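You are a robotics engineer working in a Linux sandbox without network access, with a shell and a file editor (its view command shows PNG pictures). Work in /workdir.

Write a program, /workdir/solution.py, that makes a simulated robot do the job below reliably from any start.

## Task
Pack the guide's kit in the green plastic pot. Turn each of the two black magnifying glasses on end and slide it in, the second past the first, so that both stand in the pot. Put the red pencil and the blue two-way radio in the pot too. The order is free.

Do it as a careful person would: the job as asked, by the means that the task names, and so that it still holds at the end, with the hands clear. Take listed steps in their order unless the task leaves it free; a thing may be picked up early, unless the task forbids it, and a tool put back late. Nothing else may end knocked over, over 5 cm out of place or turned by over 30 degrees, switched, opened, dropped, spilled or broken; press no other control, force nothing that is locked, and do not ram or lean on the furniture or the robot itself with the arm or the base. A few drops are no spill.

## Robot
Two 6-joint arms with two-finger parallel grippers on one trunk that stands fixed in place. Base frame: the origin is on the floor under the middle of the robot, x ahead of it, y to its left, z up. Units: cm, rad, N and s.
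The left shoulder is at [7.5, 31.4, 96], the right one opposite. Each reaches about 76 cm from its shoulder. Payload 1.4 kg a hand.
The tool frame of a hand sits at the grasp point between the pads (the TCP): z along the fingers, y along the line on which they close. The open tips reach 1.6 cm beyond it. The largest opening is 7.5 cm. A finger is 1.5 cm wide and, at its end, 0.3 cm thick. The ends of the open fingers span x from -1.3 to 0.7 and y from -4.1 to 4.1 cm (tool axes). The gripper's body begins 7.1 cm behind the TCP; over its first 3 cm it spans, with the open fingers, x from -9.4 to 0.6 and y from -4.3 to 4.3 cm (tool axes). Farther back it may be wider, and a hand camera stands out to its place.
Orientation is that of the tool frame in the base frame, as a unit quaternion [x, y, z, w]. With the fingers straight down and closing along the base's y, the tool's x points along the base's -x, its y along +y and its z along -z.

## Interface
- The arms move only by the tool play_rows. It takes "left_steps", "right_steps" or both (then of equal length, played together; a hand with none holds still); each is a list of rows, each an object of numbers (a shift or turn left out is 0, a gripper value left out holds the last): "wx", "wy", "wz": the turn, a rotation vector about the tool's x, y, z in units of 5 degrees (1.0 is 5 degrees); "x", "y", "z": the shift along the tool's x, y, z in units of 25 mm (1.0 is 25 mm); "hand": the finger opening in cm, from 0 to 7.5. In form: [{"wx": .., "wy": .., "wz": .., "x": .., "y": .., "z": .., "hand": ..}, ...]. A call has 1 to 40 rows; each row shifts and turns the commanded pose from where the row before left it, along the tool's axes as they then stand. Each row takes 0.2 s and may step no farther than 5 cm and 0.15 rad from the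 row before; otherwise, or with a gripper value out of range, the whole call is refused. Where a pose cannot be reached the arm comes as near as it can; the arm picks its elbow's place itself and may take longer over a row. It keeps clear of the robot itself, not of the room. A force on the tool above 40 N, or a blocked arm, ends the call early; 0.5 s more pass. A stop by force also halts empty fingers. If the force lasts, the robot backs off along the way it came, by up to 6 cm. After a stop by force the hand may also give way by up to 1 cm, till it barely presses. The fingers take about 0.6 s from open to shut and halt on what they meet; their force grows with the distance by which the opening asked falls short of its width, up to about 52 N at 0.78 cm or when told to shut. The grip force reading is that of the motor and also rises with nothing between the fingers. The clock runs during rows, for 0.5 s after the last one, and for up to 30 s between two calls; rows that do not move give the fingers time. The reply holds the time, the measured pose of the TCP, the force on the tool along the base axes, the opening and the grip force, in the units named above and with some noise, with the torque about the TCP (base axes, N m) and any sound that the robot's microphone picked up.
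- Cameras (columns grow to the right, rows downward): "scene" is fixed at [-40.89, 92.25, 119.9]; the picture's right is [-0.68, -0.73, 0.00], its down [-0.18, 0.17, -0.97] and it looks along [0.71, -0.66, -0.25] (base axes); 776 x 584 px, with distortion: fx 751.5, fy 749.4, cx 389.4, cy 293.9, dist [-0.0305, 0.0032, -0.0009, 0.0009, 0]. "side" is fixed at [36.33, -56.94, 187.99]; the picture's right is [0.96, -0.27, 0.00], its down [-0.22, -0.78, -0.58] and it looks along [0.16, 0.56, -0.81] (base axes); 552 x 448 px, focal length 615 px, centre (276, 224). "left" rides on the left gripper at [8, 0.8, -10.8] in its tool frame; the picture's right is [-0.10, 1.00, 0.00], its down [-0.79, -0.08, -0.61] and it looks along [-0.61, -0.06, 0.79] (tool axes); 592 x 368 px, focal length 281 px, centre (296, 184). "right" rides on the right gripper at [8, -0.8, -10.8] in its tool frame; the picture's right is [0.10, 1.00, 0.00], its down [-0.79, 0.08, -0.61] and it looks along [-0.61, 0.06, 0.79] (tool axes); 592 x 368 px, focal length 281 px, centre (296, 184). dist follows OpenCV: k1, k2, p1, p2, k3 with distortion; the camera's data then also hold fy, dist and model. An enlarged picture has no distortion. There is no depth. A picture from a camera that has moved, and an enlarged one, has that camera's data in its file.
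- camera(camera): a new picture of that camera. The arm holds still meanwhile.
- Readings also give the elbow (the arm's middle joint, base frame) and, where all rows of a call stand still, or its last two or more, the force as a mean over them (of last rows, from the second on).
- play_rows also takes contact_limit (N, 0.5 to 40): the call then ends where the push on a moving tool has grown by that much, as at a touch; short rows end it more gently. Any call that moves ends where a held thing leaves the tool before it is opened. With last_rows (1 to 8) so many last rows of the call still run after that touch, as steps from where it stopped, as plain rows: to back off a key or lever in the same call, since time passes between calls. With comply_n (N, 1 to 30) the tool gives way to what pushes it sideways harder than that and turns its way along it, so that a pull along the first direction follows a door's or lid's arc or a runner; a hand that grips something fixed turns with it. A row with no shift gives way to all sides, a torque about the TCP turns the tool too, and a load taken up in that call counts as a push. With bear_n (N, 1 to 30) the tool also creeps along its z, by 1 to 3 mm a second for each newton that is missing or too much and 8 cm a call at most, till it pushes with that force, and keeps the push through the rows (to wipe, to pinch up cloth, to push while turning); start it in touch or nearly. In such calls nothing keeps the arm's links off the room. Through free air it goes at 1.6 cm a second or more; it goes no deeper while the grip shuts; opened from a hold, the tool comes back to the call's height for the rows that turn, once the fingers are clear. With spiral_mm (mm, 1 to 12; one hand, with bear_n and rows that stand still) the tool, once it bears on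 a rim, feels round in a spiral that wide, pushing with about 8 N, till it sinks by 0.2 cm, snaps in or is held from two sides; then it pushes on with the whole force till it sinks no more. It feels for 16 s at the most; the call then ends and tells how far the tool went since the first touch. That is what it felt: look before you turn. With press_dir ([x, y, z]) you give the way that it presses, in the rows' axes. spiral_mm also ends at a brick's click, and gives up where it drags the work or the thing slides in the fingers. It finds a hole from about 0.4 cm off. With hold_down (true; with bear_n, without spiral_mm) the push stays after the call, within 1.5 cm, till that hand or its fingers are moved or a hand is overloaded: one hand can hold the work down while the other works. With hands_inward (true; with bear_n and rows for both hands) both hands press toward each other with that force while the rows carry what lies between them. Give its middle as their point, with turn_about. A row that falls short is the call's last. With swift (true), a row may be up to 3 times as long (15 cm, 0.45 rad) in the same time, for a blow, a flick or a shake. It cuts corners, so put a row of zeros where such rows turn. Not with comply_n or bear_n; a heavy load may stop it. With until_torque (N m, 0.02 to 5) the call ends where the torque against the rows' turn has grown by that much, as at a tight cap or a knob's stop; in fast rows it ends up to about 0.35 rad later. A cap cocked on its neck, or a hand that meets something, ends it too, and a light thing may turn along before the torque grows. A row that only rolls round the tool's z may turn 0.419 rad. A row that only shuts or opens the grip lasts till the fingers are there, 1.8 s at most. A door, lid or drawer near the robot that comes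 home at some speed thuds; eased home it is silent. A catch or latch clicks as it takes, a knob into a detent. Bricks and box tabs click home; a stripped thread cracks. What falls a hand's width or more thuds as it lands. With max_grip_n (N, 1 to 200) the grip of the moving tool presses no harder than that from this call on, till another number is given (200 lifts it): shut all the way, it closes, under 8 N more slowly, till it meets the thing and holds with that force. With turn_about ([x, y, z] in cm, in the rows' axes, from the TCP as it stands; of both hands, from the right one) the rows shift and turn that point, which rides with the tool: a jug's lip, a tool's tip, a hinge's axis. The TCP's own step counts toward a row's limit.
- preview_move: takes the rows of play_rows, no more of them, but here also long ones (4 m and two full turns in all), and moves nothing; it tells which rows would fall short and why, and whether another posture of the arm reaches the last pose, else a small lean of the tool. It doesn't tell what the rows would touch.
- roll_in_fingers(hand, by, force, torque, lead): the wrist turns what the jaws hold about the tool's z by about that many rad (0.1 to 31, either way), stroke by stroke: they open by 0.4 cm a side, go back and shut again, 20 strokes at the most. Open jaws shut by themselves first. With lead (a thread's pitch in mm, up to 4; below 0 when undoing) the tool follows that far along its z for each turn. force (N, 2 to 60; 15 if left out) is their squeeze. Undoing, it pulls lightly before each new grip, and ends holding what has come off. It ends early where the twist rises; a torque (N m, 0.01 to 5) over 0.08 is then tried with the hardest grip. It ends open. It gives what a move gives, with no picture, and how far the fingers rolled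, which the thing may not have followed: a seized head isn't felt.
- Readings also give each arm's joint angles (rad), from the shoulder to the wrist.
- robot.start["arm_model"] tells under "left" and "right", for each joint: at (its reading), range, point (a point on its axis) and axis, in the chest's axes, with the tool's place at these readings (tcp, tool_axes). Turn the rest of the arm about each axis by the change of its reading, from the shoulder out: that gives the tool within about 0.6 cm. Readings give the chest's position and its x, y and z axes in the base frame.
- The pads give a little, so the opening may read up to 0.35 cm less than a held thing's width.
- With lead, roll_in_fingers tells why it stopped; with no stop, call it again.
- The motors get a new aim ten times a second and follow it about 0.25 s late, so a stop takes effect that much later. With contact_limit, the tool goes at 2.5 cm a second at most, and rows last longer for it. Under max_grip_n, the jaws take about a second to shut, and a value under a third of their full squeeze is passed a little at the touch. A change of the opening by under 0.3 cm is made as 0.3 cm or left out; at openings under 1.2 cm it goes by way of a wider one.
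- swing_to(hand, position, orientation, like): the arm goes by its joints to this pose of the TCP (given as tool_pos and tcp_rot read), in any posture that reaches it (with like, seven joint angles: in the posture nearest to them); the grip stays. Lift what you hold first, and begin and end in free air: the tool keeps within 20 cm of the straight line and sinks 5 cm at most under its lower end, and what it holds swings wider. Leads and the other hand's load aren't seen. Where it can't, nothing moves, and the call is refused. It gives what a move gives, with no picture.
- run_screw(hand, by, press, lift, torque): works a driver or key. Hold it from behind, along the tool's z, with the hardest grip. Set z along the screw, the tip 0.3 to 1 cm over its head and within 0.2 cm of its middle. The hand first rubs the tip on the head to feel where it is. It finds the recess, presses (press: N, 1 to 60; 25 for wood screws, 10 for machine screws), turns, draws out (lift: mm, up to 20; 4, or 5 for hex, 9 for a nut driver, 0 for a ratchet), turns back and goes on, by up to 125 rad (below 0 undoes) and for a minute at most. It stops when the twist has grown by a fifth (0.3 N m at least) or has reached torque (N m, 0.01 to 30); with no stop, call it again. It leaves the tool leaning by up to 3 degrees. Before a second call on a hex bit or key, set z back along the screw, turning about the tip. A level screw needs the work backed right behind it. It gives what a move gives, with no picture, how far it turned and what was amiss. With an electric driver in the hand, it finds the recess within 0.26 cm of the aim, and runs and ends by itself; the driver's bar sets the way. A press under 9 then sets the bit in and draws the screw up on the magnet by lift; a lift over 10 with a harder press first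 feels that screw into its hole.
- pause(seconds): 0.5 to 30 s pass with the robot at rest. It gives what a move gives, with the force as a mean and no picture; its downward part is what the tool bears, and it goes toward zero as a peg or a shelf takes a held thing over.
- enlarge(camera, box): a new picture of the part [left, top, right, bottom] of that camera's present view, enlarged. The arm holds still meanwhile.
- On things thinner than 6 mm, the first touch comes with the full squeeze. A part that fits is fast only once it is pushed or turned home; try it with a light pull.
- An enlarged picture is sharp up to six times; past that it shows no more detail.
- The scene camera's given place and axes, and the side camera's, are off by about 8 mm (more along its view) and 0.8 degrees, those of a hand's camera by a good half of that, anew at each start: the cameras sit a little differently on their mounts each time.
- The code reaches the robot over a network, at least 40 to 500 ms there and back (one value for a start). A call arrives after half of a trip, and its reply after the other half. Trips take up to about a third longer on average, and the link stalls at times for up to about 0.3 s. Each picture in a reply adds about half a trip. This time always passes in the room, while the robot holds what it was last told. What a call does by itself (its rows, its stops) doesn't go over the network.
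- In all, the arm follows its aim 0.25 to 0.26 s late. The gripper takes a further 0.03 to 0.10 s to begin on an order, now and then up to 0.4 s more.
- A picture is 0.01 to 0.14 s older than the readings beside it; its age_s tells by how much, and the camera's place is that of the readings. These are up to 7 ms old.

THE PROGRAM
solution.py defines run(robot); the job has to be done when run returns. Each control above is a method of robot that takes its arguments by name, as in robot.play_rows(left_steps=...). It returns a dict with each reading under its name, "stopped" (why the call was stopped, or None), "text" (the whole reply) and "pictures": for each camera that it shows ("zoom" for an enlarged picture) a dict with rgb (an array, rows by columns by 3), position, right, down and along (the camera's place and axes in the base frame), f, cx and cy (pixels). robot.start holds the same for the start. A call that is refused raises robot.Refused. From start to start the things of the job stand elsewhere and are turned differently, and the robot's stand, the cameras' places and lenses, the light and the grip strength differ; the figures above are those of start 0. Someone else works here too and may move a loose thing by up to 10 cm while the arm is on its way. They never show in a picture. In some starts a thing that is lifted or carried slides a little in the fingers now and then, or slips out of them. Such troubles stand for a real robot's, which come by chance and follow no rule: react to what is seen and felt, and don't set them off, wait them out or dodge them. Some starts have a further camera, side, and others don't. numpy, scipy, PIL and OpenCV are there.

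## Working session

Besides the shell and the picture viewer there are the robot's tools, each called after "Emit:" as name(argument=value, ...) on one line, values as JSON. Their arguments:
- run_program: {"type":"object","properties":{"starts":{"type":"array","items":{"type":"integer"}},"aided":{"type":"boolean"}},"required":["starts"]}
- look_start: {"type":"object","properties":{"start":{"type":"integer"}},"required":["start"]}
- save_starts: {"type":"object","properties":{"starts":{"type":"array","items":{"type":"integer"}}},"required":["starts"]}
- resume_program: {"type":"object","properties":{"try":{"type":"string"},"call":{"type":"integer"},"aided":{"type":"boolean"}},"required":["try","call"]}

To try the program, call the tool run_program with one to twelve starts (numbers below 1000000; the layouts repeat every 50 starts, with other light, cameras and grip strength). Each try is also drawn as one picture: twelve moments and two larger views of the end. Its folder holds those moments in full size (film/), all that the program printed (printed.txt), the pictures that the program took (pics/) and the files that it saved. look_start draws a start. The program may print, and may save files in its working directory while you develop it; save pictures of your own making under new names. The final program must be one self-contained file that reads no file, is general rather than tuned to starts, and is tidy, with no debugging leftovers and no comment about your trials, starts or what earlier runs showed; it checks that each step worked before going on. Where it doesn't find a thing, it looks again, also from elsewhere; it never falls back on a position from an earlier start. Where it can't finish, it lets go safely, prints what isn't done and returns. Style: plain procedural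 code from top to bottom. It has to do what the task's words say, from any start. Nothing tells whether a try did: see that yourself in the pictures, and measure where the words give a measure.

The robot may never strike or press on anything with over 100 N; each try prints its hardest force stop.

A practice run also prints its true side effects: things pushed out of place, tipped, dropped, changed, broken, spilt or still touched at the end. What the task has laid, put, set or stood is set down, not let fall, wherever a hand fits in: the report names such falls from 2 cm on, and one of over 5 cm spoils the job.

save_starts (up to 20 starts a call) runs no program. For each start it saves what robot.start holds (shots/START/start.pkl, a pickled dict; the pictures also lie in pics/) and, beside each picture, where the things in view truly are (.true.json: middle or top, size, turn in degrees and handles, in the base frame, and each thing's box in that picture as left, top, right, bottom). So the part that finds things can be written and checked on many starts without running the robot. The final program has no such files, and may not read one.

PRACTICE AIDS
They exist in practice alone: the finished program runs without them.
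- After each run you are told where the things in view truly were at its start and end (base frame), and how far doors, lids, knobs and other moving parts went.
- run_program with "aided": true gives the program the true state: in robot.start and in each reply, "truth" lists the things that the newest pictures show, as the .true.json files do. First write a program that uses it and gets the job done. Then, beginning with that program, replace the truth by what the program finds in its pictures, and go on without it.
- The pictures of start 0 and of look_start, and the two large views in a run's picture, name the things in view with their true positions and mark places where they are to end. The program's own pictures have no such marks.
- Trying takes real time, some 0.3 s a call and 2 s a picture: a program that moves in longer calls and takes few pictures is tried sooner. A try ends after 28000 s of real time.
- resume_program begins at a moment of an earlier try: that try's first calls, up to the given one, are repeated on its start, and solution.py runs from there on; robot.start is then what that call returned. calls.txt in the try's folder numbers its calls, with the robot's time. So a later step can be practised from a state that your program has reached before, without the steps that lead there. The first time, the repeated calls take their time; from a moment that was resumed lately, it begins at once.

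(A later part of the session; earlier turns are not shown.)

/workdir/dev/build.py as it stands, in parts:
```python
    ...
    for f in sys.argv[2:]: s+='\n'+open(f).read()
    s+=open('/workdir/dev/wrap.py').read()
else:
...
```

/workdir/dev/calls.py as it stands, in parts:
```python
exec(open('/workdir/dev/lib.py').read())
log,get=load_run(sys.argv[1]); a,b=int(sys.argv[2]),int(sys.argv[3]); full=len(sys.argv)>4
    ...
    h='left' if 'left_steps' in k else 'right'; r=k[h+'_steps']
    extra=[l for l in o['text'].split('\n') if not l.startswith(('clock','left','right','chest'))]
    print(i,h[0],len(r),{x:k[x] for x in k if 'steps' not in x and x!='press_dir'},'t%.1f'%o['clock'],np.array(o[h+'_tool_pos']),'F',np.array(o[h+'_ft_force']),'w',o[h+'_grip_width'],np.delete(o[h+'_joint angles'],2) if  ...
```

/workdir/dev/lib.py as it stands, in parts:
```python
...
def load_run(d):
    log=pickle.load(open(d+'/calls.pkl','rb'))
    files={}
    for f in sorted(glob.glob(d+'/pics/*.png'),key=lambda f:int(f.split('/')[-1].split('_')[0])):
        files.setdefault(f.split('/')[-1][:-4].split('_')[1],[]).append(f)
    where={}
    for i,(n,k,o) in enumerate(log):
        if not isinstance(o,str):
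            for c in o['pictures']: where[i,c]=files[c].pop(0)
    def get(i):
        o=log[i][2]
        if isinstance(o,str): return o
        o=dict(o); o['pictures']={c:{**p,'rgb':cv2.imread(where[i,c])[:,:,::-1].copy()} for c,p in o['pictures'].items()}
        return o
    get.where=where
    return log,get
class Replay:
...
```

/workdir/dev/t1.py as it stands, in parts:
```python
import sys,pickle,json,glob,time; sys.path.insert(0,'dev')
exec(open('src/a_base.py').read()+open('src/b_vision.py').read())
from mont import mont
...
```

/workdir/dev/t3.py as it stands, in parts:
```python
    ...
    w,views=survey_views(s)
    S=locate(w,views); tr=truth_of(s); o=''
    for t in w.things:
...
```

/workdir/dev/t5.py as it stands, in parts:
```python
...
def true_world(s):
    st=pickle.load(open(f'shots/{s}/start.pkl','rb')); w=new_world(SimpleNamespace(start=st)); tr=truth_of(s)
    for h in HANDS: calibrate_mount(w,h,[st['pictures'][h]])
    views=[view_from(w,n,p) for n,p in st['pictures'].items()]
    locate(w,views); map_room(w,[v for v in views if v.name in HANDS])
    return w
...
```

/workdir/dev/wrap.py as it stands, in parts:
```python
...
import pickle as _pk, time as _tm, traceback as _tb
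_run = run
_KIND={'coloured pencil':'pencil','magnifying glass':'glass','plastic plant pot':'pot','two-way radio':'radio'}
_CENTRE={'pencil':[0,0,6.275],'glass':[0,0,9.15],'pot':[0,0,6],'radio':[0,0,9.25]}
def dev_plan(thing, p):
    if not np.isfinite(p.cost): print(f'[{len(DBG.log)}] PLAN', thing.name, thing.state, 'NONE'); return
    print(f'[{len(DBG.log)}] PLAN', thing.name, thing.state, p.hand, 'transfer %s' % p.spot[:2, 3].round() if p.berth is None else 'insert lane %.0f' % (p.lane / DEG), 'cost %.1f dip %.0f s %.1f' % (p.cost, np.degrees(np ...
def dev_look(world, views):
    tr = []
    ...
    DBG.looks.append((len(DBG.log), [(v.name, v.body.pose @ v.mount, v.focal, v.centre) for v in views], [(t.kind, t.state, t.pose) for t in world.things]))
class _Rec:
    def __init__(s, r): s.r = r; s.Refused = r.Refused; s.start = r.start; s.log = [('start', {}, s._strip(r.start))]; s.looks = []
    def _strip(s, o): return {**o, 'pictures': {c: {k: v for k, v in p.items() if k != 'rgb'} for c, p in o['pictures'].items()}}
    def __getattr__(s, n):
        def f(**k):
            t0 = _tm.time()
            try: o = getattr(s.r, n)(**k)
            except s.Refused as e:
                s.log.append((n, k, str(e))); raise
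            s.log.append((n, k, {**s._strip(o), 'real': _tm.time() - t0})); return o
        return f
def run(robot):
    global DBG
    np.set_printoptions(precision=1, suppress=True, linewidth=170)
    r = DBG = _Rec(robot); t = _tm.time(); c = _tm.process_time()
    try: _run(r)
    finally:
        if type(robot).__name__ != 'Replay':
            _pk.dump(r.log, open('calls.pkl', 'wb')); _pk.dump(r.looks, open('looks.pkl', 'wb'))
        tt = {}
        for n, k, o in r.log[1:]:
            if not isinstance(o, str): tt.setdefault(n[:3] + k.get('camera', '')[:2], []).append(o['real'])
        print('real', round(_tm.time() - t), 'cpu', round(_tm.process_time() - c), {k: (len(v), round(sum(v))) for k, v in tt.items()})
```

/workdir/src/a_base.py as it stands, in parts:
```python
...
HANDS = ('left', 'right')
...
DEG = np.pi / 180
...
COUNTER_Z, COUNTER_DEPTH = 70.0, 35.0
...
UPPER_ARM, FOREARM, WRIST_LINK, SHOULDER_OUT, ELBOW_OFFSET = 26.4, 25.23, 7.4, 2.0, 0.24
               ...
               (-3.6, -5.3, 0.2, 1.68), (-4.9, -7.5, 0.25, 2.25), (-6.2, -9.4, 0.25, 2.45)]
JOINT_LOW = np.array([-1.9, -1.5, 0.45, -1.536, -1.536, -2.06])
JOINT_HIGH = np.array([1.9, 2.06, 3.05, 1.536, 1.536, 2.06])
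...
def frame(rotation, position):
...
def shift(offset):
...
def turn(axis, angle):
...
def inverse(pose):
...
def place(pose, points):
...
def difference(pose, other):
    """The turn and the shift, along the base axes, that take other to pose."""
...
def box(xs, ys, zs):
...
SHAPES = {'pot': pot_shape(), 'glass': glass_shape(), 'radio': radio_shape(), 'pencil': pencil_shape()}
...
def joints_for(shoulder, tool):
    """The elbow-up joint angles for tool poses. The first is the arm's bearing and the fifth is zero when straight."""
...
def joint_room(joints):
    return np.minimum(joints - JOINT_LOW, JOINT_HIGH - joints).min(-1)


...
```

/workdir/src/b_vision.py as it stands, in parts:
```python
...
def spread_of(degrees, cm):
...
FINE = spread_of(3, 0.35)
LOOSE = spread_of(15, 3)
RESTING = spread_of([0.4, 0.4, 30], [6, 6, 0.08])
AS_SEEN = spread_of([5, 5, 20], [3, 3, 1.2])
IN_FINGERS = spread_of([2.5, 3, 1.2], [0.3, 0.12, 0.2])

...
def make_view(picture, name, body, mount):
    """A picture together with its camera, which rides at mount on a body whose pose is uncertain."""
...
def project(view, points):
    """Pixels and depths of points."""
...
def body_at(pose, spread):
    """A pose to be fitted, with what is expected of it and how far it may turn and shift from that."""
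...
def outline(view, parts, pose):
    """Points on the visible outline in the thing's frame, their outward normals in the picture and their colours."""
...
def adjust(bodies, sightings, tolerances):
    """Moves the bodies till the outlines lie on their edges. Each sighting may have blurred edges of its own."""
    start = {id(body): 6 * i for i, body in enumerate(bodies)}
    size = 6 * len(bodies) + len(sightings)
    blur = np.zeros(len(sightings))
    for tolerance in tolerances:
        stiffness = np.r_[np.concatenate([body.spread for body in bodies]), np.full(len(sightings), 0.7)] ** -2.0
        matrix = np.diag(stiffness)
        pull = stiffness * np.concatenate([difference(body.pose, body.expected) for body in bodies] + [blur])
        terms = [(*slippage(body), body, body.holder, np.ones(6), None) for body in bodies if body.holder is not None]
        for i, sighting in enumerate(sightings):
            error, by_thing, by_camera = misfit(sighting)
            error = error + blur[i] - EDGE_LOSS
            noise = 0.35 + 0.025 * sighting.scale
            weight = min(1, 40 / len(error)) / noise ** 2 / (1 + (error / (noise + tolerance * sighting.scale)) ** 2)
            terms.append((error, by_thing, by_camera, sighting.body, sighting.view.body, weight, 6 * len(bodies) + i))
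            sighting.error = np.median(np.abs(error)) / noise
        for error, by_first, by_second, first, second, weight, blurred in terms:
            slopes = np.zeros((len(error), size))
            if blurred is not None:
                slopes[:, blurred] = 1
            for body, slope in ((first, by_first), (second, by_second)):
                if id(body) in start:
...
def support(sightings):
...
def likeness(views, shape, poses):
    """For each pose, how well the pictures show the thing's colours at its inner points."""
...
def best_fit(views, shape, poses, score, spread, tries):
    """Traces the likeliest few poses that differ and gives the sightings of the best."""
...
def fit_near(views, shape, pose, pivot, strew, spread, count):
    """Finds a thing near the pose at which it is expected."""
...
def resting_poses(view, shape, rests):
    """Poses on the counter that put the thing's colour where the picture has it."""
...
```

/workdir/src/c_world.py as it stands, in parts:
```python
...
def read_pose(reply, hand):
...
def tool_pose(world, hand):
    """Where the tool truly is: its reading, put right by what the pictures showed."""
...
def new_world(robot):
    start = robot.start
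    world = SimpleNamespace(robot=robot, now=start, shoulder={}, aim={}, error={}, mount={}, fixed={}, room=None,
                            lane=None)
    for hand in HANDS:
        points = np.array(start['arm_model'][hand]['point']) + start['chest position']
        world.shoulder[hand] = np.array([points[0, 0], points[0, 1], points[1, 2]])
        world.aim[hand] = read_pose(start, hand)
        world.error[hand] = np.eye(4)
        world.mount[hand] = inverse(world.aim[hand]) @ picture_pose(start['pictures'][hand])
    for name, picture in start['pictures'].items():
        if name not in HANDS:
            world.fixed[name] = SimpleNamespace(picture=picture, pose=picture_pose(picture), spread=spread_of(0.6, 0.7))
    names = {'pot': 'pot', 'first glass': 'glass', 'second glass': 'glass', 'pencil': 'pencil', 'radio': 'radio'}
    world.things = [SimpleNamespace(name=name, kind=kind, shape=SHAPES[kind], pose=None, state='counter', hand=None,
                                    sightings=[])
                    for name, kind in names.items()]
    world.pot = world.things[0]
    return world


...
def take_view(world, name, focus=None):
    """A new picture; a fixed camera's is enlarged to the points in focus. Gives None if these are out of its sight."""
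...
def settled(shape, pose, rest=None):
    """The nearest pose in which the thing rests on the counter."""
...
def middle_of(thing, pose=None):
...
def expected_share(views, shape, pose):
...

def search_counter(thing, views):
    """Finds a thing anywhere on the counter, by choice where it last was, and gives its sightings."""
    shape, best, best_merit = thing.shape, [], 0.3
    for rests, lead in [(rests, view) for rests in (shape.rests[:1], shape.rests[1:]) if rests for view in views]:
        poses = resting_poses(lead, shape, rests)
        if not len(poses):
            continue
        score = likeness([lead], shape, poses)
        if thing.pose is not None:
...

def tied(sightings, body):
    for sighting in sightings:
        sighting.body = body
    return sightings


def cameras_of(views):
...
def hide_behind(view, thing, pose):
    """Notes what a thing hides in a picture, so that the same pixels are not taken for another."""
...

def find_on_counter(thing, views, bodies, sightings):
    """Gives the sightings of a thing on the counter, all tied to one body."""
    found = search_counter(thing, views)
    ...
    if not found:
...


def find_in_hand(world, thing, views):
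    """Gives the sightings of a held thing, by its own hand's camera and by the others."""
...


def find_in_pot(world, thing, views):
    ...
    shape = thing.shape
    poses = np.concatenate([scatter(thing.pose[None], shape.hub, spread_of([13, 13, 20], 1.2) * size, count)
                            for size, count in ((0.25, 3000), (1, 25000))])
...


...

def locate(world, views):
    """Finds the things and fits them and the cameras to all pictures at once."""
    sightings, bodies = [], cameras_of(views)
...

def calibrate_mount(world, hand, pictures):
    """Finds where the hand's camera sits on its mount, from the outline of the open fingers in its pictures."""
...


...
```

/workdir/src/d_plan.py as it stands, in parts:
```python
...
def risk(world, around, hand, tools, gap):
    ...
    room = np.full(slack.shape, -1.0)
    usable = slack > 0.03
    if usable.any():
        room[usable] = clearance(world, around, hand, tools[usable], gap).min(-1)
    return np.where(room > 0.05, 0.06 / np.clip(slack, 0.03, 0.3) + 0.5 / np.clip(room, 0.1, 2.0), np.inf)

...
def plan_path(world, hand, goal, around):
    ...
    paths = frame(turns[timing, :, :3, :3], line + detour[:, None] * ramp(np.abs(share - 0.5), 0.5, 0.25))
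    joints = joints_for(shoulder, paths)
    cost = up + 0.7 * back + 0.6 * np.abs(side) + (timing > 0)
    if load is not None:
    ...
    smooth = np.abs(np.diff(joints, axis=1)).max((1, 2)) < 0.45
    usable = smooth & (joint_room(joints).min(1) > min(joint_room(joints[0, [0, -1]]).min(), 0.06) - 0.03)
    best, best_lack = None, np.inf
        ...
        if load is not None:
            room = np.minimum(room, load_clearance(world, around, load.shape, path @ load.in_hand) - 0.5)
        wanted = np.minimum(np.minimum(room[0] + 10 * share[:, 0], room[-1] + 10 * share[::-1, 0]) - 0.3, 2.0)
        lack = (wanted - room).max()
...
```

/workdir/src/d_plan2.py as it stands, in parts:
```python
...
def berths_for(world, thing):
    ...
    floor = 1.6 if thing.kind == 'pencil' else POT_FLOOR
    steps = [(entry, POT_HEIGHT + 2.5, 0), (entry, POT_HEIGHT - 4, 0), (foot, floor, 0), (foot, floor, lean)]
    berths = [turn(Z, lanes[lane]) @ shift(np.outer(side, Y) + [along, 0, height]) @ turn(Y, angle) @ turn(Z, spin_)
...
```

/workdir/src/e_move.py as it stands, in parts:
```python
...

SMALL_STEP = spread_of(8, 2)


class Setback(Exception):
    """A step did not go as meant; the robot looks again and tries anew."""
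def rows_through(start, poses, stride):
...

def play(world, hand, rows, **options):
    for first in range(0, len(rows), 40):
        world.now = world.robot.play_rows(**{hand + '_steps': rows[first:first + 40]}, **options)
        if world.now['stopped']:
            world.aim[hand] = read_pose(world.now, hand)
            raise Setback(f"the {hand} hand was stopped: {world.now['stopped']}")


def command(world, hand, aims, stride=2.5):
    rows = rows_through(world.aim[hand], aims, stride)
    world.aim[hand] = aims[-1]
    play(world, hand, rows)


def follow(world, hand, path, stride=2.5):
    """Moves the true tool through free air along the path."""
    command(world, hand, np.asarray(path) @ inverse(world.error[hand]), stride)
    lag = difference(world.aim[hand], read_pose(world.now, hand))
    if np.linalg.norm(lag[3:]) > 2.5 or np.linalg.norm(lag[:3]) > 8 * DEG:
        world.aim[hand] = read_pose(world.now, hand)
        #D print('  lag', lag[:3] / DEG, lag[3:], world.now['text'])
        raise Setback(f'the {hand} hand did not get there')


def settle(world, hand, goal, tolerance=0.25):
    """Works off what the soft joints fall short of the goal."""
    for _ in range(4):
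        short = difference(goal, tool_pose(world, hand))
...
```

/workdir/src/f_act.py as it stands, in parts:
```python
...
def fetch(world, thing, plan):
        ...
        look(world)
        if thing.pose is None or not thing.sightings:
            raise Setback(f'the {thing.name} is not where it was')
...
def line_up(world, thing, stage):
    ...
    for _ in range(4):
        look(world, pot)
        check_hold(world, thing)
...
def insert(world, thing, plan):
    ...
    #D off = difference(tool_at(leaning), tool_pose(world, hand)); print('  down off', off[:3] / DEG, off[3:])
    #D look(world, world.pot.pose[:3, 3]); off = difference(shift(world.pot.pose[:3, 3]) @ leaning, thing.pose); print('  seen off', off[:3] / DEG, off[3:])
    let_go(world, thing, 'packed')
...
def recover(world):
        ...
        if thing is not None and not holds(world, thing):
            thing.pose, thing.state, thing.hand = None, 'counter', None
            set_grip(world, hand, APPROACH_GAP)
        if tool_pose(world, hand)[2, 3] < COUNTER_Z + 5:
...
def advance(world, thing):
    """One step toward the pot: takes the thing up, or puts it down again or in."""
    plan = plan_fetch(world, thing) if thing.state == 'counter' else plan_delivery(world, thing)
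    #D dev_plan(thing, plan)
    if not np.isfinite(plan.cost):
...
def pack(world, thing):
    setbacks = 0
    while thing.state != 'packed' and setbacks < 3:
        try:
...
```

```bash
cd /workdir; sed -i "s/if not l.startswith(('clock','left','right','chest'))\]/if not l.startswith(('clock','left_','right_','chest','left joints','right joints','stopped'))]/" dev/calls.py; cat > dev/pr.sh <<'E'
#!/bin/bash
# pr.sh run from to : compact printed log
f=/workdir/runs/$1/log.txt; [ -f $f ] || f=/workdir/runs/$1/printed.txt
grep -vE "^(left|right|chest)[_ ]" $f | awk -v a=$2 -v b=$3 '{ if (match($0,/^\[[0-9]+\]/)) n=substr($0,2,RLENGTH-2)+0; if (n>=a && n<=b) print }' | cut -c1-${4:-210}
E
chmod +x dev/pr.sh; dev/pr.sh 010_start14 13 70; dev/pr.sh 010_start14 160 175; grep -o "^\[[0-9]*\] look pot[^ ]*" runs/010_start14/printed.txt | sed 's/look.*(\[/ /' | cut -d')' -f1 | awk '$2!=p{print; p=$2}'; grep -o "^\[[0-9]*\] look pot[^ ]*" runs/010_start0/printed.txt | sed 's/look.*(\[/ /' | cut -d')' -f1 | awk '$2!=p{print; p=$2}'
```

```text
[13] look pot/c:sc9si9le8le9ri9le9ri9([54.6,16.2],80.0) gla/c:sc9si9le9ri9le9ri9le9ri9 gla/c:sc9si9le9ri9le9ri7le9ri9 pen/c:sc9si9le9ri9le9ri9le9ri9 rad/c:sc7si6le9le9ri9 err [ 2  0 -1] [-3  3  3]
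[13] PLAN first glass counter left insert lane -15 cost 0.9 dip 12 s 15.2
[19] look pot/c:sc9si8([54.6,16.2],80.0) gla/c:sc9le9 gla/c:sc9si9 pen/c:si9ri9(-0.2 -0.9 0.0) rad/c:sc7si6 err [ 3 -1 -1] [1 3 3]
  hover off [-2.7  0.7  0.7] [-0.1 -0.7 -0.5]
  grasp off [-0.1  0.6  0.2] [-0.2  0.1 -0.2]
  width 1.31 57.8
[27] PLAN first glass held left insert lane -15 cost 0.5 dip 12 s 15.2
[33] look pot/c:sc8si8ri8([59.7,13.6],88.0)(-0.3 0.9 0.0) gla/h:sc9ri7(0.3 -1.0 -0.2) glass:NONE pen/c:sc9 radio:NONE err [4 2 0] [-1  2  2]
Setback: the pot is not where it was
[37] look pot/c:sc8si9ri9([59.7,13.6],88.0) gla/h:sc9ri7(0.2 -0.8 -0.1) gla/c:sc9ri9 pen/c:sc9si9(-0.2 -0.8 0.0) rad/c:sc7si7le7 err [4 3 1] [-1  2  3]
[37] PLAN first glass held left insert lane -16 cost 0.5 dip 11 s 15.4
[43] look pot/c:sc8si9ri8([59.7,13.6],88.0) gla/h:sc9ri8(0.2 -0.4 0.1) gla/c:ri9 pen/c:sc9(-0.2 -0.9 -0.1) radio:NONE err [3 3 1] [-2  2  3]
  line up [ 0.1 -1.7  0.3] [ 0.5 -1.3  1.6]
[51] look pot/c:sc8si9ri8([59.7,13.6],88.0) gla/h:sc8ri9(0.2 -0.3 0.1) gla/c:ri9 pen/c:sc9(-0.2 -1.0 -0.1) radio:NONE err [3 3 1] [-3  2  4]
  line up [ 0.4  0.3 -0.4] [-0.1  0.1 -0. ]
[56] look pot/c:sc9si9ri7([59.7,13.6],88.0) gla/h:sc7ri7(0.2 -0.2 0.2) gla/c:ri9(-0.8 -0.0 -0.1) pen/c:sc9(-0.1 -0.9 -0.1) radio:NONE err [3 3 1] [-3  2  5]
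  line up [ 0.3  0.8 -0.4] [-0.2  0.2 -1.4]
  low off [-0.2 -0.   0.4] [ 0.1  0.1 -0.2]
  down off [0.1 1.  0. ] [ 0.1 -0.1 -0.5]
[63] look pot/c:sc8si9le7ri7([59.7,13.6],88.0) gla/h:sc6ri8(0.1 0.1 0.1) pen/c:sc9(-0.1 -0.9 -0.1) radio:NONE err [3 4 0] [-2  3  6]
  seen off [-0.3 -0.1 -0.7] [ 0.2 -0.3 -0.6]
[69] look pot/c:sc9si9ri8([59.7,13.6],88.0) gla/p:sc7si9ri9(-0.0 0.2 0.2) gla/c:ri9(-0.8 0.1 -0.1) rad/c:sc7le5 err [4 3 1] [-3  2  5]
[69] PLAN second glass counter left transfer [48. 26.] cost 4.3 dip -18 s 14.6
[161] look pot/c:sc8si9ri8([59.9,13.6],88.0) gla/p:sc8ri7(-0.2 0.7 0.4) gla/p:sc9(0.1 -0.0 0.1) pen/c:sc9(-0.2 -0.9 0.0) rad/c:sc7le8(0.4 2.5 0.0) err [ 3  1 -2] [-4  2  5]
[161] PLAN radio counter left insert lane -16 cost 1.2 dip 10 s 15.2
[168] look pot/c:sc8ri9([59.9,13.6],88.0)(-0.4 1.8 0.2) gla/p:sc8si7(0.2 -0.9 -0.5) gla/p:sc9(0.1 -0.5 -0.3) pen/c:sc9si9ri9(-0.0 -0.9 -0.3) rad/c:si6sc7ri7(1.1 0.6 -0.5) err [ 2  1 -1] [2 2 4]
Setback: the radio has been moved
[172] look pot/c:sc9ri9([59.9,13.6],88.0) gla/p:sc7si5ri7(-0.1 0.6 0.1) gla/p:sc9(0.0 0.0 0.0) pen/c:sc9si9ri9 rad/c:si8sc7ri8 err [ 2  1 -1] [1 2 4]
[172] PLAN radio counter left insert lane -16 cost 1.1 dip 10 s 15.2
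[13]  54.6,16.2],80.0
[33]  59.7,13.6],88.0
[155]  59.9,13.6],88.0
[222]  60.1,13.5],89.0
[260]  59.7,13.1],86.0
[13]  66.9,18.5],4.0
[39]  69.4,18.6],-4.0
[81]  69.4,18.7],-4.0
[264]  69.4,18.6],-4.0
[282]  69.1,18.5],-4.0
```

```bash
cd /workdir; cat > dev/show.py <<'E'
exec(open('/workdir/dev/lib.py').read())
d='/workdir/runs/'+sys.argv[1]; log,get=load_run(d); looks=pickle.load(open(d+'/looks.pkl','rb')); ims=[]
H=int(sys.argv[2])
for n in map(int,sys.argv[3:]):
    L=min(looks,key=lambda l:abs(l[0]-n)); end,vs,things=L[:3]; row=[]
    for j,(name,cam,f,c) in enumerate(vs):
        p=list(get(end-len(vs)+j)['pictures'].values())[0]
        v=make_view(p,name,body_at(cam,FINE),np.eye(4))
        im=v.rgb[:,:,::-1].copy(); im=(255*(im/255.)**0.75).astype(np.uint8)
        for i,(kind,state,pose) in enumerate(things):
            if pose is None: continue
            for q in project(v,place(pose,outline(v,SHAPES[kind].parts,pose)[0]))[0]: cv2.circle(im,tuple(np.round(q).astype(int)),0 if name in HANDS else 1,[(255,255,255),(0,255,255),(255,0,255),(0,255,0),(255,255,0)][i],-1)
        if name in HANDS and things[0][2] is not None:
            q=project(v,things[0][2][:3,3]+12*Z)[0]; x=int(np.clip(q[0]-150,0,im.shape[1]-300)); im=im[:,x:x+300]
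        im=cv2.resize(im,(im.shape[1]*H//im.shape[0],H),interpolation=cv2.INTER_AREA); cv2.putText(im,f'{end} {name}',(3,14),0,0.5,(0,255,255),1); row.append(im)
    ims.append(np.hstack(row))
W=max(i.shape[1] for i in ims); cv2.imwrite('/workdir/dev/m1.png',np.vstack([np.pad(i,((0,0),(0,W-i.shape[1]),(0,0))) for i in ims]))
E
python3 dev/show.py 010_start14 400 33 161 168; python3 dev/calls.py runs/010_start14 19 30
```

```text
19 l 1 {} t41.8 [38.97  9.27 76.08] F [-1.7  2.9  1.2] w 3.15  
20 l 1 {} t43.0 [38.84  8.93 75.87] F [-2.1  2.9  2.6] w 3.15  
21 l 3 {} t44.5 [38.76  9.07 72.75] F [-2.3  1.8  1.6] w 3.15  
22 l 9 {'bear_n': 3} t47.1 [38.78  9.13 71.61] F [-6.7  4.6  7.2] w 3.15  
23 l 1 {} t48.1 [39.01  9.   71.62] F [-2.3  1.9  5.7] w 2.05  
24 l 4 {'bear_n': 3} t49.7 [39.04  9.01 71.59] F [-3.9  2.2  6.1] w 2.03  
25 l 1 {} t51.0 [39.25  8.99 71.56] F [-3.4  1.5  6.4] w 1.31  
26 l 3 {} t52.4 [38.7   9.24 72.9 ] F [ 4.  -4.2 -2.9] w 1.31  
27 r 16 {} t56.9 [ 49.02 -10.61  99.62] F [-7.5 -1.4 -2.9] w 7.5  
28 l 28 {} t63.3 [53.33 17.05 98.25] F [-0.5  0.5  3.6] w 1.31  
```

View /workdir/dev/m1.png

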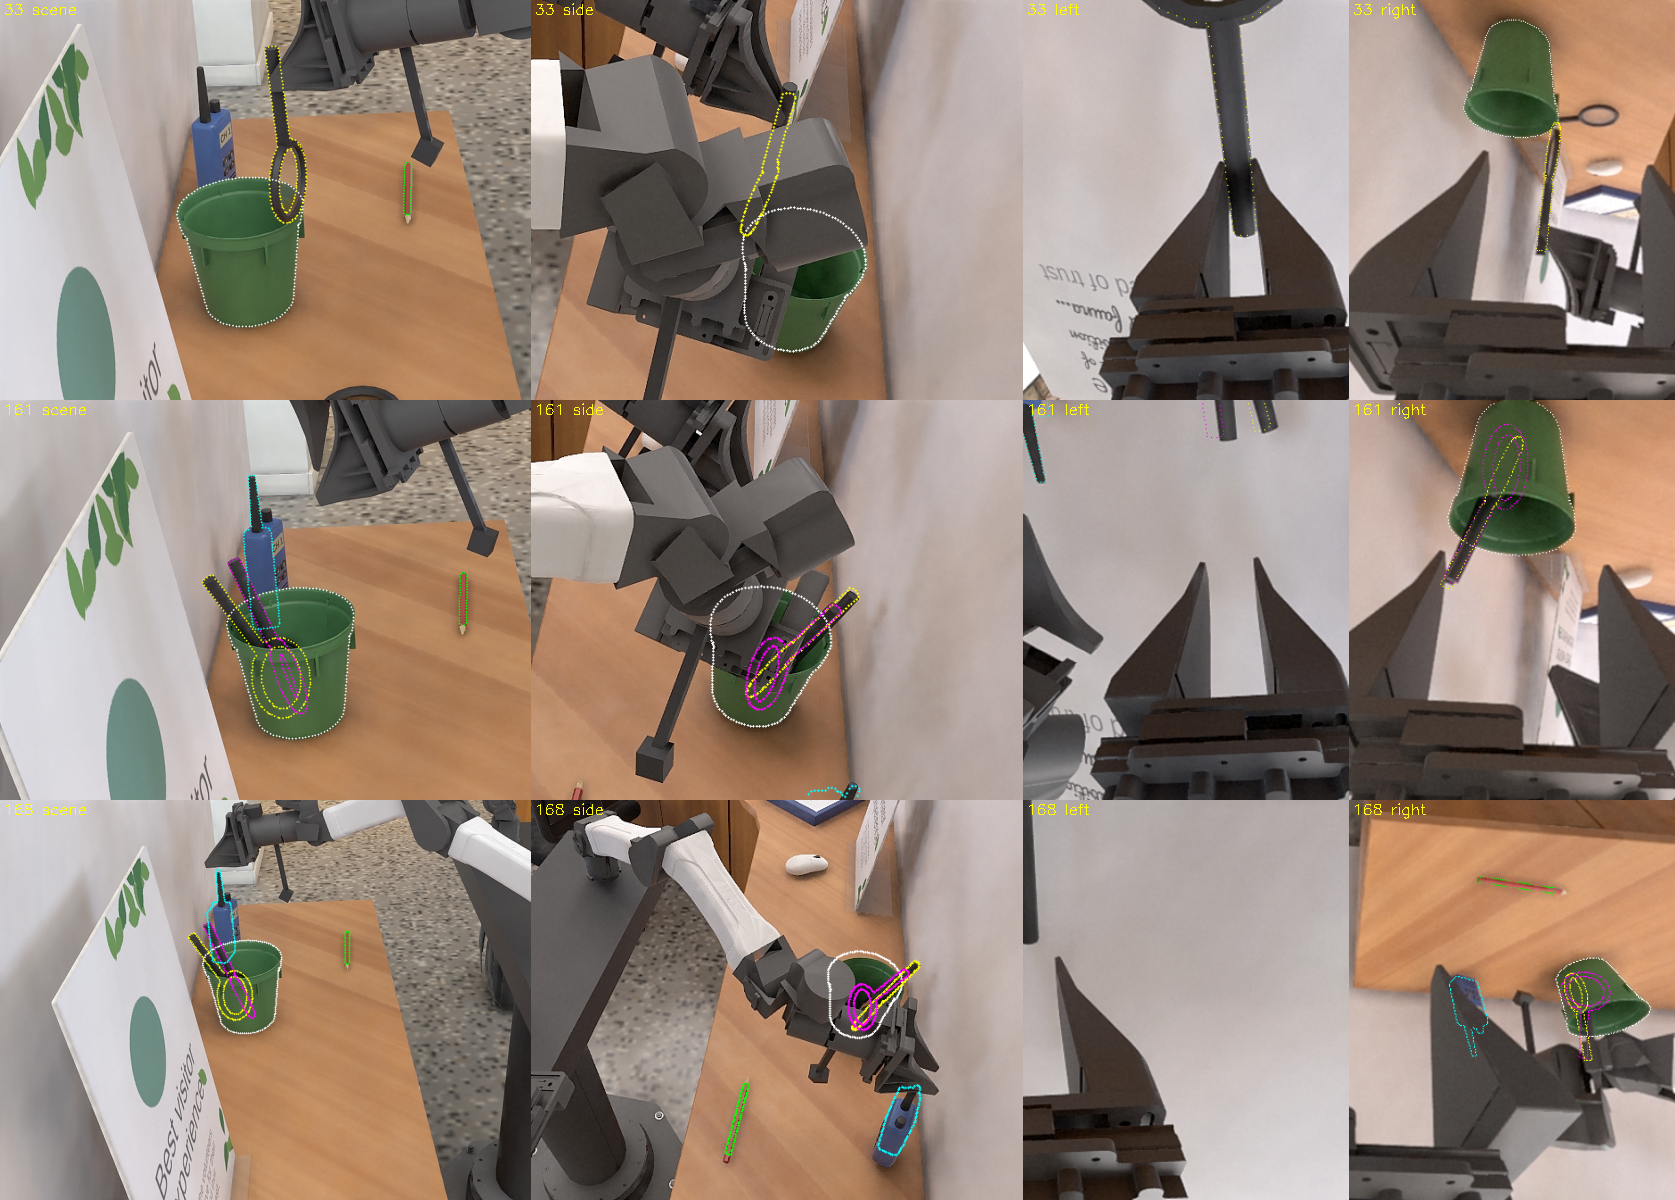

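```bash
cd /workdir; python3 - <<'E'
s=open('src/a_base.py').read()
s=s.replace("JOINT_LOW = np.array([-1.9, -1.5, 0.45, -1.536, -1.536, -2.06])","JOINT_LOW = np.array([-1.9, -1.5, 0.0, -1.536, -1.536, -2.06])")
s=s.replace('''    return np.minimum(joints - JOINT_LOW, JOINT_HIGH - joints).min(-1)
''','''    """The least angle left to a joint's end; each cm that the arm is short of full stretch counts as 0.08."""
    unstretched = (UPPER_ARM + FOREARM) * (1 - np.cos((joints[..., 2] - ELBOW_OFFSET) / 2))
    return np.minimum(np.minimum(joints - JOINT_LOW, JOINT_HIGH - joints).min(-1), 0.08 * unstretched)
''')
open('src/a_base.py','w').write(s)

s=open('src/b_vision.py').read()
s=s.replace("np.full(len(sightings), 0.7)] ** -2.0","[0.6 + 0.05 * s.scale for s in sightings]] ** -2.0")
s=s.replace("min(1, 40 / len(error))","min(1, 20 / len(error))")
s=s.replace("RESTING = spread_of([0.4, 0.4, 30], [6, 6, 0.08])\n","RESTING = spread_of([0.4, 0.4, 30], [6, 6, 0.08])\nUNMOVED = spread_of([0.4, 0.4, 2], [0.25, 0.25, 0.08])\n")
open('src/b_vision.py','w').write(s)

s=open('src/c_world.py').read()
old=s[s.index('def search_counter('):s.index('def tied(')]
new='''def sightings_near(views, shape, pose, doubt):
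    """Looks in each picture by itself for a thing near its resting pose, since the cameras' poses are in doubt."""
    found = []
    for view in views:
        if expected_share([view], shape, pose) > 0.1:
            wide = max(doubt, 2.2 * (view.name in HANDS))
            found += fit_near([view], shape, pose, shape.hub, spread_of([0, 0, 4], [wide, wide, 0]), AS_SEEN, 1200)
    return found


def search_counter(thing, views):
    """Finds a thing anywhere on the counter, by choice near where it last was, and gives its sightings."""
    shape, best, best_merit = thing.shape, [], 0.3
    for rests, lead in [(rests, view) for rests in (shape.rests[:1], shape.rests[1:]) if rests for view in views]:
        poses = resting_poses(lead, shape, rests)
        if not len(poses):
            continue
        score = likeness([lead], shape, poses)
        if thing.pose is not None:
            score -= 0.003 * np.linalg.norm(place(poses, shape.hub[None])[:, 0] - middle_of(thing), axis=1)
        likely = np.argsort(-score)[:3000]
        poses, score = poses[likely], score[likely]
        found = best_fit([lead], shape, poses, score + (likeness(views, shape, poses) - 0.25) * (score > 0.26), AS_SEEN, 3)
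        if support(found) < 0.3:
            continue
        pose = settled(shape, found[0].body.pose)
        found += sightings_near([view for view in views if view is not lead], shape, pose, 2.5)
        expected = expected_share(views, shape, pose)
        merit = support(found) - 0.25 * expected
        if merit > best_merit:
            best, best_merit = found, merit
        if best_merit > max(0.25 * expected, 0.55):
            break
    return best


'''
s=s.replace(old,new)
old=s[s.index('def find_on_counter('):s.index('def find_in_hand(')]
new='''def agreeing(found, body, bodies, sightings):
    """Those of the new sightings that can be squared with the earlier ones."""
    before = [other.pose for other in bodies]
    adjust(bodies + [body], sightings + tied(found, body), (20, 5, 2, 1, 0.4, 0.2, 0.1))
    return [sighting for sighting in found if sighting.error < 2.5], before


def find_in_place(thing, views, bodies, sightings):
    """Gives the sightings of a thing that is still where it was, or nearly."""
    body = body_at(settled(thing.shape, thing.pose), UNMOVED)
    found = tied(sightings_near(views, thing.shape, body.pose, 0.5), body)
    before = [other.pose for other in bodies]
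    adjust(bodies + [body], sightings + found, (20, 5, 2, 1, 0.4, 0.2, 0.1))
    found = [sighting for sighting in found if sighting.error < 2.5]
    strained = np.linalg.norm(difference(body.pose @ shift(thing.shape.hub), body.expected @ shift(thing.shape.hub))[3:])
    if strained > 1.2 or support(found) < 0.3 * expected_share(views, thing.shape, body.pose):
        for other, pose in zip(bodies, before):
            other.pose = pose
        return []
    return found


def find_anywhere(thing, views, bodies, sightings):
    """Gives the sightings of a thing wherever on the counter it is."""
    shape, found = thing.shape, search_counter(thing, views)
    if not found:
        return []
    body = body_at(settled(shape, found[0].body.pose), RESTING)
    adjust(bodies + [body], sightings + tied(found, body), (20, 5, 2, 1, 0.4, 0.2))
    hub = shift(place(body.pose, shape.hub[None])[0])
    poses = hub @ turn(Z, np.arange(1 if thing.kind == 'pot' else 120) * 3 * DEG) @ inverse(hub) @ body.pose
    again = best_fit(views, shape, poses, likeness(views, shape, poses) + 0.2, RESTING, 2)
    if support(again) > 0.9 * support(found):
        found, body.pose = again, again[0].body.pose
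        body.expected = settled(shape, body.pose)
    return tied(found, body)


'''
new=new[new.index('def find_in_place('):]
s=s.replace(old,new)
old=s[s.index('def locate('):s.index('def calibrate_mount(')]
new='''def locate(world, views, sought):
    """Finds the things and fits them and the cameras to all pictures at once.

    Each is looked for where it last was. Those that are sought and aren't there are looked for all over the counter.
    """
    sightings, bodies = [], cameras_of(views)

    def note(thing, found):
        thing.sightings = found
        if found:
            bodies.append(found[0].body)
            sightings.extend(found)
            adjust(bodies, sightings, (5, 1, 0.4, 0.2, 0.1) if thing.state == 'held' else (0.4, 0.2, 0.1))
            move_to(world, thing, found[0].body.pose)
            for view in views:
                hide_behind(view, thing, thing.pose)

    lying_about = [thing for thing in world.things if thing.state == 'counter']
    for thing in lying_about:
        note(thing, [] if thing.pose is None else find_in_place(thing, views, bodies, sightings))
        if thing is world.pot and not thing.sightings:
            note(thing, find_anywhere(thing, views, bodies, sightings))
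    for state, find in (('held', find_in_hand), ('packed', find_in_pot)):
        for thing in world.things:
            if thing.state == state:
                note(thing, find(world, thing, views))
    for thing in lying_about[1:]:
        if thing in sought and not thing.sightings:
            note(thing, find_anywhere(thing, views, bodies, sightings))
    adjust(bodies, [s for s in sightings if s.error < 2.5], (0.1, 0.05))
    for view in views:
        if view.name in HANDS:
            world.error[view.name] = inverse(view.read) @ view.body.pose
    for thing in world.things:
        thing.sightings = [s for s in thing.sightings if s.error < 2.5]
        if thing.sightings:
            thing.pose = thing.sightings[0].body.pose
            if thing.state == 'held':
                thing.in_hand = inverse(tool_pose(world, thing.hand)) @ thing.pose
    #D dev_look(world, views)


def move_to(world, thing, pose):
    """Notes a thing's new pose; what is packed goes with the pot."""
    for other in world.things:
        if thing is world.pot and other.state == 'packed':
            other.pose = shift((pose[:3, 3] - thing.pose[:3, 3]) * [1, 1, 0]) @ other.pose
    thing.pose = pose


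def look(world, at_pot=False):
    """Takes pictures with all cameras, the fixed ones enlarged to the counter or to the pot."""
    if at_pot:
        focus = box([-12, 12], [-12, 12], [-1, 33]) + world.pot.pose[:3, 3]
    else:
        focus = box([world.room.front - 2, world.room.wall], [-42, 55], [COUNTER_Z, COUNTER_Z + 22])
    views = [take_view(world, name, focus) for name in (*world.fixed, *HANDS)]
    locate(world, [view for view in views if view is not None], [] if at_pot else world.things)


'''
s=s.replace(old,new)
s=s.replace("spread_of([13, 13, 20], 1.2)","spread_of([13, 13, 8], 1.2)")
s=s.replace('''    world.things = [SimpleNamespace(name=name, kind=kind, shape=SHAPES[kind], pose=None, state='counter', hand=None,
                                    sightings=[])
                    for name, kind in names.items()]''','''    world.things = [SimpleNamespace(name=name, kind=kind, shape=SHAPES[kind], pose=None, state='counter', hand=None,
                                    sightings=[]) for name, kind in names.items()]''')
open('src/c_world.py','w').write(s)

s=open('src/d_plan.py').read()
s=s.replace("usable = slack > 0.03","usable = slack > 0.08").replace("0.06 / np.clip(slack, 0.03, 0.3)","0.1 / np.clip(slack, 0.05, 0.35)")
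s=s.replace("    joints = joints_for(shoulder, paths)\n","    joints = joints_for(shoulder, paths @ inverse(world.error[hand]))\n")
s=s.replace("min(joint_room(joints[0, [0, -1]]).min(), 0.06) - 0.03)","min(0.8 * joint_room(joints[0, [0, -1]]).min() - 0.005, 0.08))")
s=s.replace("path @ load.in_hand) - 0.5)","path @ load.in_hand) - 1.0)")
s=s.replace("wanted = np.minimum(np.minimum(room[0] + 10 * share[:, 0], room[-1] + 10 * share[::-1, 0]) - 0.3, 2.0)","wanted = np.minimum(np.minimum(room[0] + 10 * share[:, 0], room[-1] + 10 * share[::-1, 0]) - 0.3, 3.0)")
open('src/d_plan.py','w').write(s)

s=open('src/d_plan2.py').read()
s=s.replace("POT_HEIGHT + 2.5, 0)","POT_HEIGHT + 3.5, 0)")
open('src/d_plan2.py','w').write(s)

s=open('src/e_move.py').read()
old=s[s.index('def play('):s.index('def settle(')]
new='''def play(world, hand, rows, **options):
    world.now = world.robot.play_rows(**{hand + '_steps': rows}, **options)
    trouble = world.now['stopped'] or next((line for line in world.now['text'].split('\\n') if 'out of reach' in line), None)
    if trouble:
        world.aim[hand] = read_pose(world.now, hand)
        raise Setback(trouble)


def command(world, hand, aims, stride=2.5):
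    rows = rows_through(world.aim[hand], aims, stride)
    world.aim[hand] = aims[-1]
    for first in range(0, len(rows), 40):
        play(world, hand, rows[first:first + 40])


def follow(world, hand, path, stride=2.5):
    """Moves the true tool through free air along the path.

    Rows go on from the commanded pose, which isn't read back. In free air it can't lie far from the tool's reading.
    """
    command(world, hand, np.asarray(path) @ inverse(world.error[hand]), stride)
    read = read_pose(world.now, hand)[:3, 3]
    world.aim[hand] = frame(world.aim[hand][:3, :3], read + np.clip(world.aim[hand][:3, 3] - read, -0.7, 0.7))


'''
s=s.replace(old,new)
s=s.replace("    world.aim[hand] = read_pose(world.now, hand)\n\n\ndef set_grip","    world.aim[hand] = frame(world.aim[hand][:3, :3], read_pose(world.now, hand)[:3, 3] - PRESSED * Z)\n\n\ndef set_grip")
s=s.replace("SMALL_STEP = spread_of(8, 2)\n","SMALL_STEP = spread_of(8, 2)\nPRESSED = 1.5  # how far the command lies beyond the tool when it bears lightly\n")
open('src/e_move.py','w').write(s)

s=open('src/f_act.py').read()
s=s.replace("    locate(world, views)\n","    locate(world, views, world.things)\n")
s=s.replace("look(world, pot)","look(world, at_pot=True)").replace("look(world, world.pot.pose[:3, 3])","look(world, at_pot=True)")
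s=s.replace("if thing.pose is None or not thing.sightings:","if not thing.sightings:")
s=s.replace("            thing.pose, thing.state, thing.hand = None, 'counter', None\n","            thing.pose = settled(thing.shape, tool_pose(world, hand) @ thing.in_hand, thing.rest)\n            thing.state, thing.hand = 'counter', None\n")
s=s.replace("setbacks < 3","setbacks < 5")
open('src/f_act.py','w').write(s)

s=open('dev/wrap.py').read()
s=s.replace("_run = run\n","""_run = run
_print = print; _LOG = []
def print(*a):
    _LOG.append(' '.join(str(x) for x in a))
    if not _LOG[-1].startswith(('[', ' ')): _print(f'[{len(DBG.log)}]', _LOG[-1][:200])
    elif type(DBG.r).__name__ == 'Replay': _print(_LOG[-1])
""")
s=s.replace("_pk.dump(r.looks, open('looks.pkl', 'wb'))","_pk.dump(r.looks, open('looks.pkl', 'wb')); open('log.txt', 'w').write('\\n'.join(_LOG) + '\\n')")
s=s[:s.index("        tt = {}")]+"        _print('real', round(_tm.time() - t), 'cpu', round(_tm.process_time() - c))\n"
s=s.replace("    try: _run(r)\n","    try: _run(r)\n    except Exception: _LOG.append(_tb.format_exc()); _print('CRASH', _tb.format_exc()[-500:])\n")
open('dev/wrap.py','w').write(s)
E
cat > dev/relook.py <<'E'
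"""relook.py RUN N... : redo a recorded look with the present code, from the saved world before it"""
exec(open('/workdir/dev/lib.py').read())
E
python3 - <<'E'
s=open('/workdir/dev/wrap.py').read()
s=s.replace("class _Rec:","""def dev_state(world, tag):
    import copy
    w = copy.copy(world); w.robot = None; w.now = {k: v for k, v in world.now.items() if k not in ('pictures', 'truth', 'arm_model')}
    w.fixed = {n: SimpleNamespace(**{**vars(f), 'picture': {**f.picture, 'rgb': np.zeros(f.picture['rgb'].shape[:2] + (0,))}}) for n, f in world.fixed.items()}
    w.things = [SimpleNamespace(**{**vars(t), 'shape': None, 'sightings': []}) for t in world.things]; w.pot = w.things[0]
    if w.room is not None: DBG.room = w.room
    w.room = None
    DBG.states.append((len(DBG.log), tag, _pk.dumps(w)))
class _Rec:""").replace("s.looks = []","s.looks = []; s.states = []; s.room = None").replace("; open('log.txt'","; _pk.dump((r.states, r.room), open('states.pkl', 'wb')); open('log.txt'")
open('/workdir/dev/wrap.py','w').write(s)
s=open('/workdir/src/c_world.py').read()
s=s.replace('''or to the pot."""
    if at_pot:''','''or to the pot."""
    #D dev_state(world, ('look', at_pot))
    if at_pot:''')
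open('/workdir/src/c_world.py','w').write(s)
s=open('/workdir/src/f_act.py').read()
s=s.replace('''puts it down again or in."""
''','''puts it down again or in."""
    #D dev_state(world, ('advance', thing.name))
''')
open('/workdir/src/f_act.py','w').write(s)
s=open('/workdir/dev/lib.py').read()
s+='''
def world_at(d,n,kind='look'):
    """the saved world just before the look that ends at call n (or the advance that begins at n), with a replay robot"""
    states,room=pickle.load(open(d+'/states.pkl','rb'))
    i,tag,b=[x for x in states if x[1][0]==kind and x[0]<=n-(kind=='look')][-1]
    w=pickle.loads(b); w.room=room
    for t in w.things: t.shape=SHAPES[t.kind]
    w.robot=Replay(d); w.robot.i=i-1
    return w,tag
'''
open('/workdir/dev/lib.py','w').write(s)
E
sed -i 's/S=locate(w,views)/locate(w,views,w.things)/; s/locate(w,views);/locate(w,views,w.things);/' dev/t3.py dev/t5.py dev/t2.py; python3 dev/t3.py 0 10 27 37; python3 dev/build.py dbg
```

```text
0  pot  0.7 -0.1 n4 q0.90 gla  0.5 -0.0 n7 q0.98 gla  0.5  0.1 n8 q0.98 pen  0.2 -0.5 n8 q0.98 rad  0.8 -0.2 n6 q0.87 | 43.0 77.5 [] 4.1s
10  pot  0.3  0.5 n5 q0.87 gla  0.2  0.9 n8 q0.97 gla  0.2  0.5 n8 q0.97 pen -0.2  0.7 n8 q0.97 rad  0.5  0.3 n7 q0.94 | 42.0 76.5 [] 4.1s
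27  pot  0.2  0.4 n6 q0.85 gla  0.3  0.6 n8 q0.98 gla  0.1  0.6 n8 q0.89 pen -0.2  0.8 n5 q0.98 rad  0.4  0.4 n8 q0.83 | 32.0 66.5 [[52.5, 43.0, 92.0]] 4.3s
37  pot  1.0  0.3 n6 q0.93 gla  0.8  0.5 n7 q0.98 gla  0.9  0.7 n7 q0.99 pen  0.7 -0.2 n8 q0.93 rad  1.1 -0.1 n6 q0.98 | 43.0 77.5 [] 4.0s
1470 lines
```

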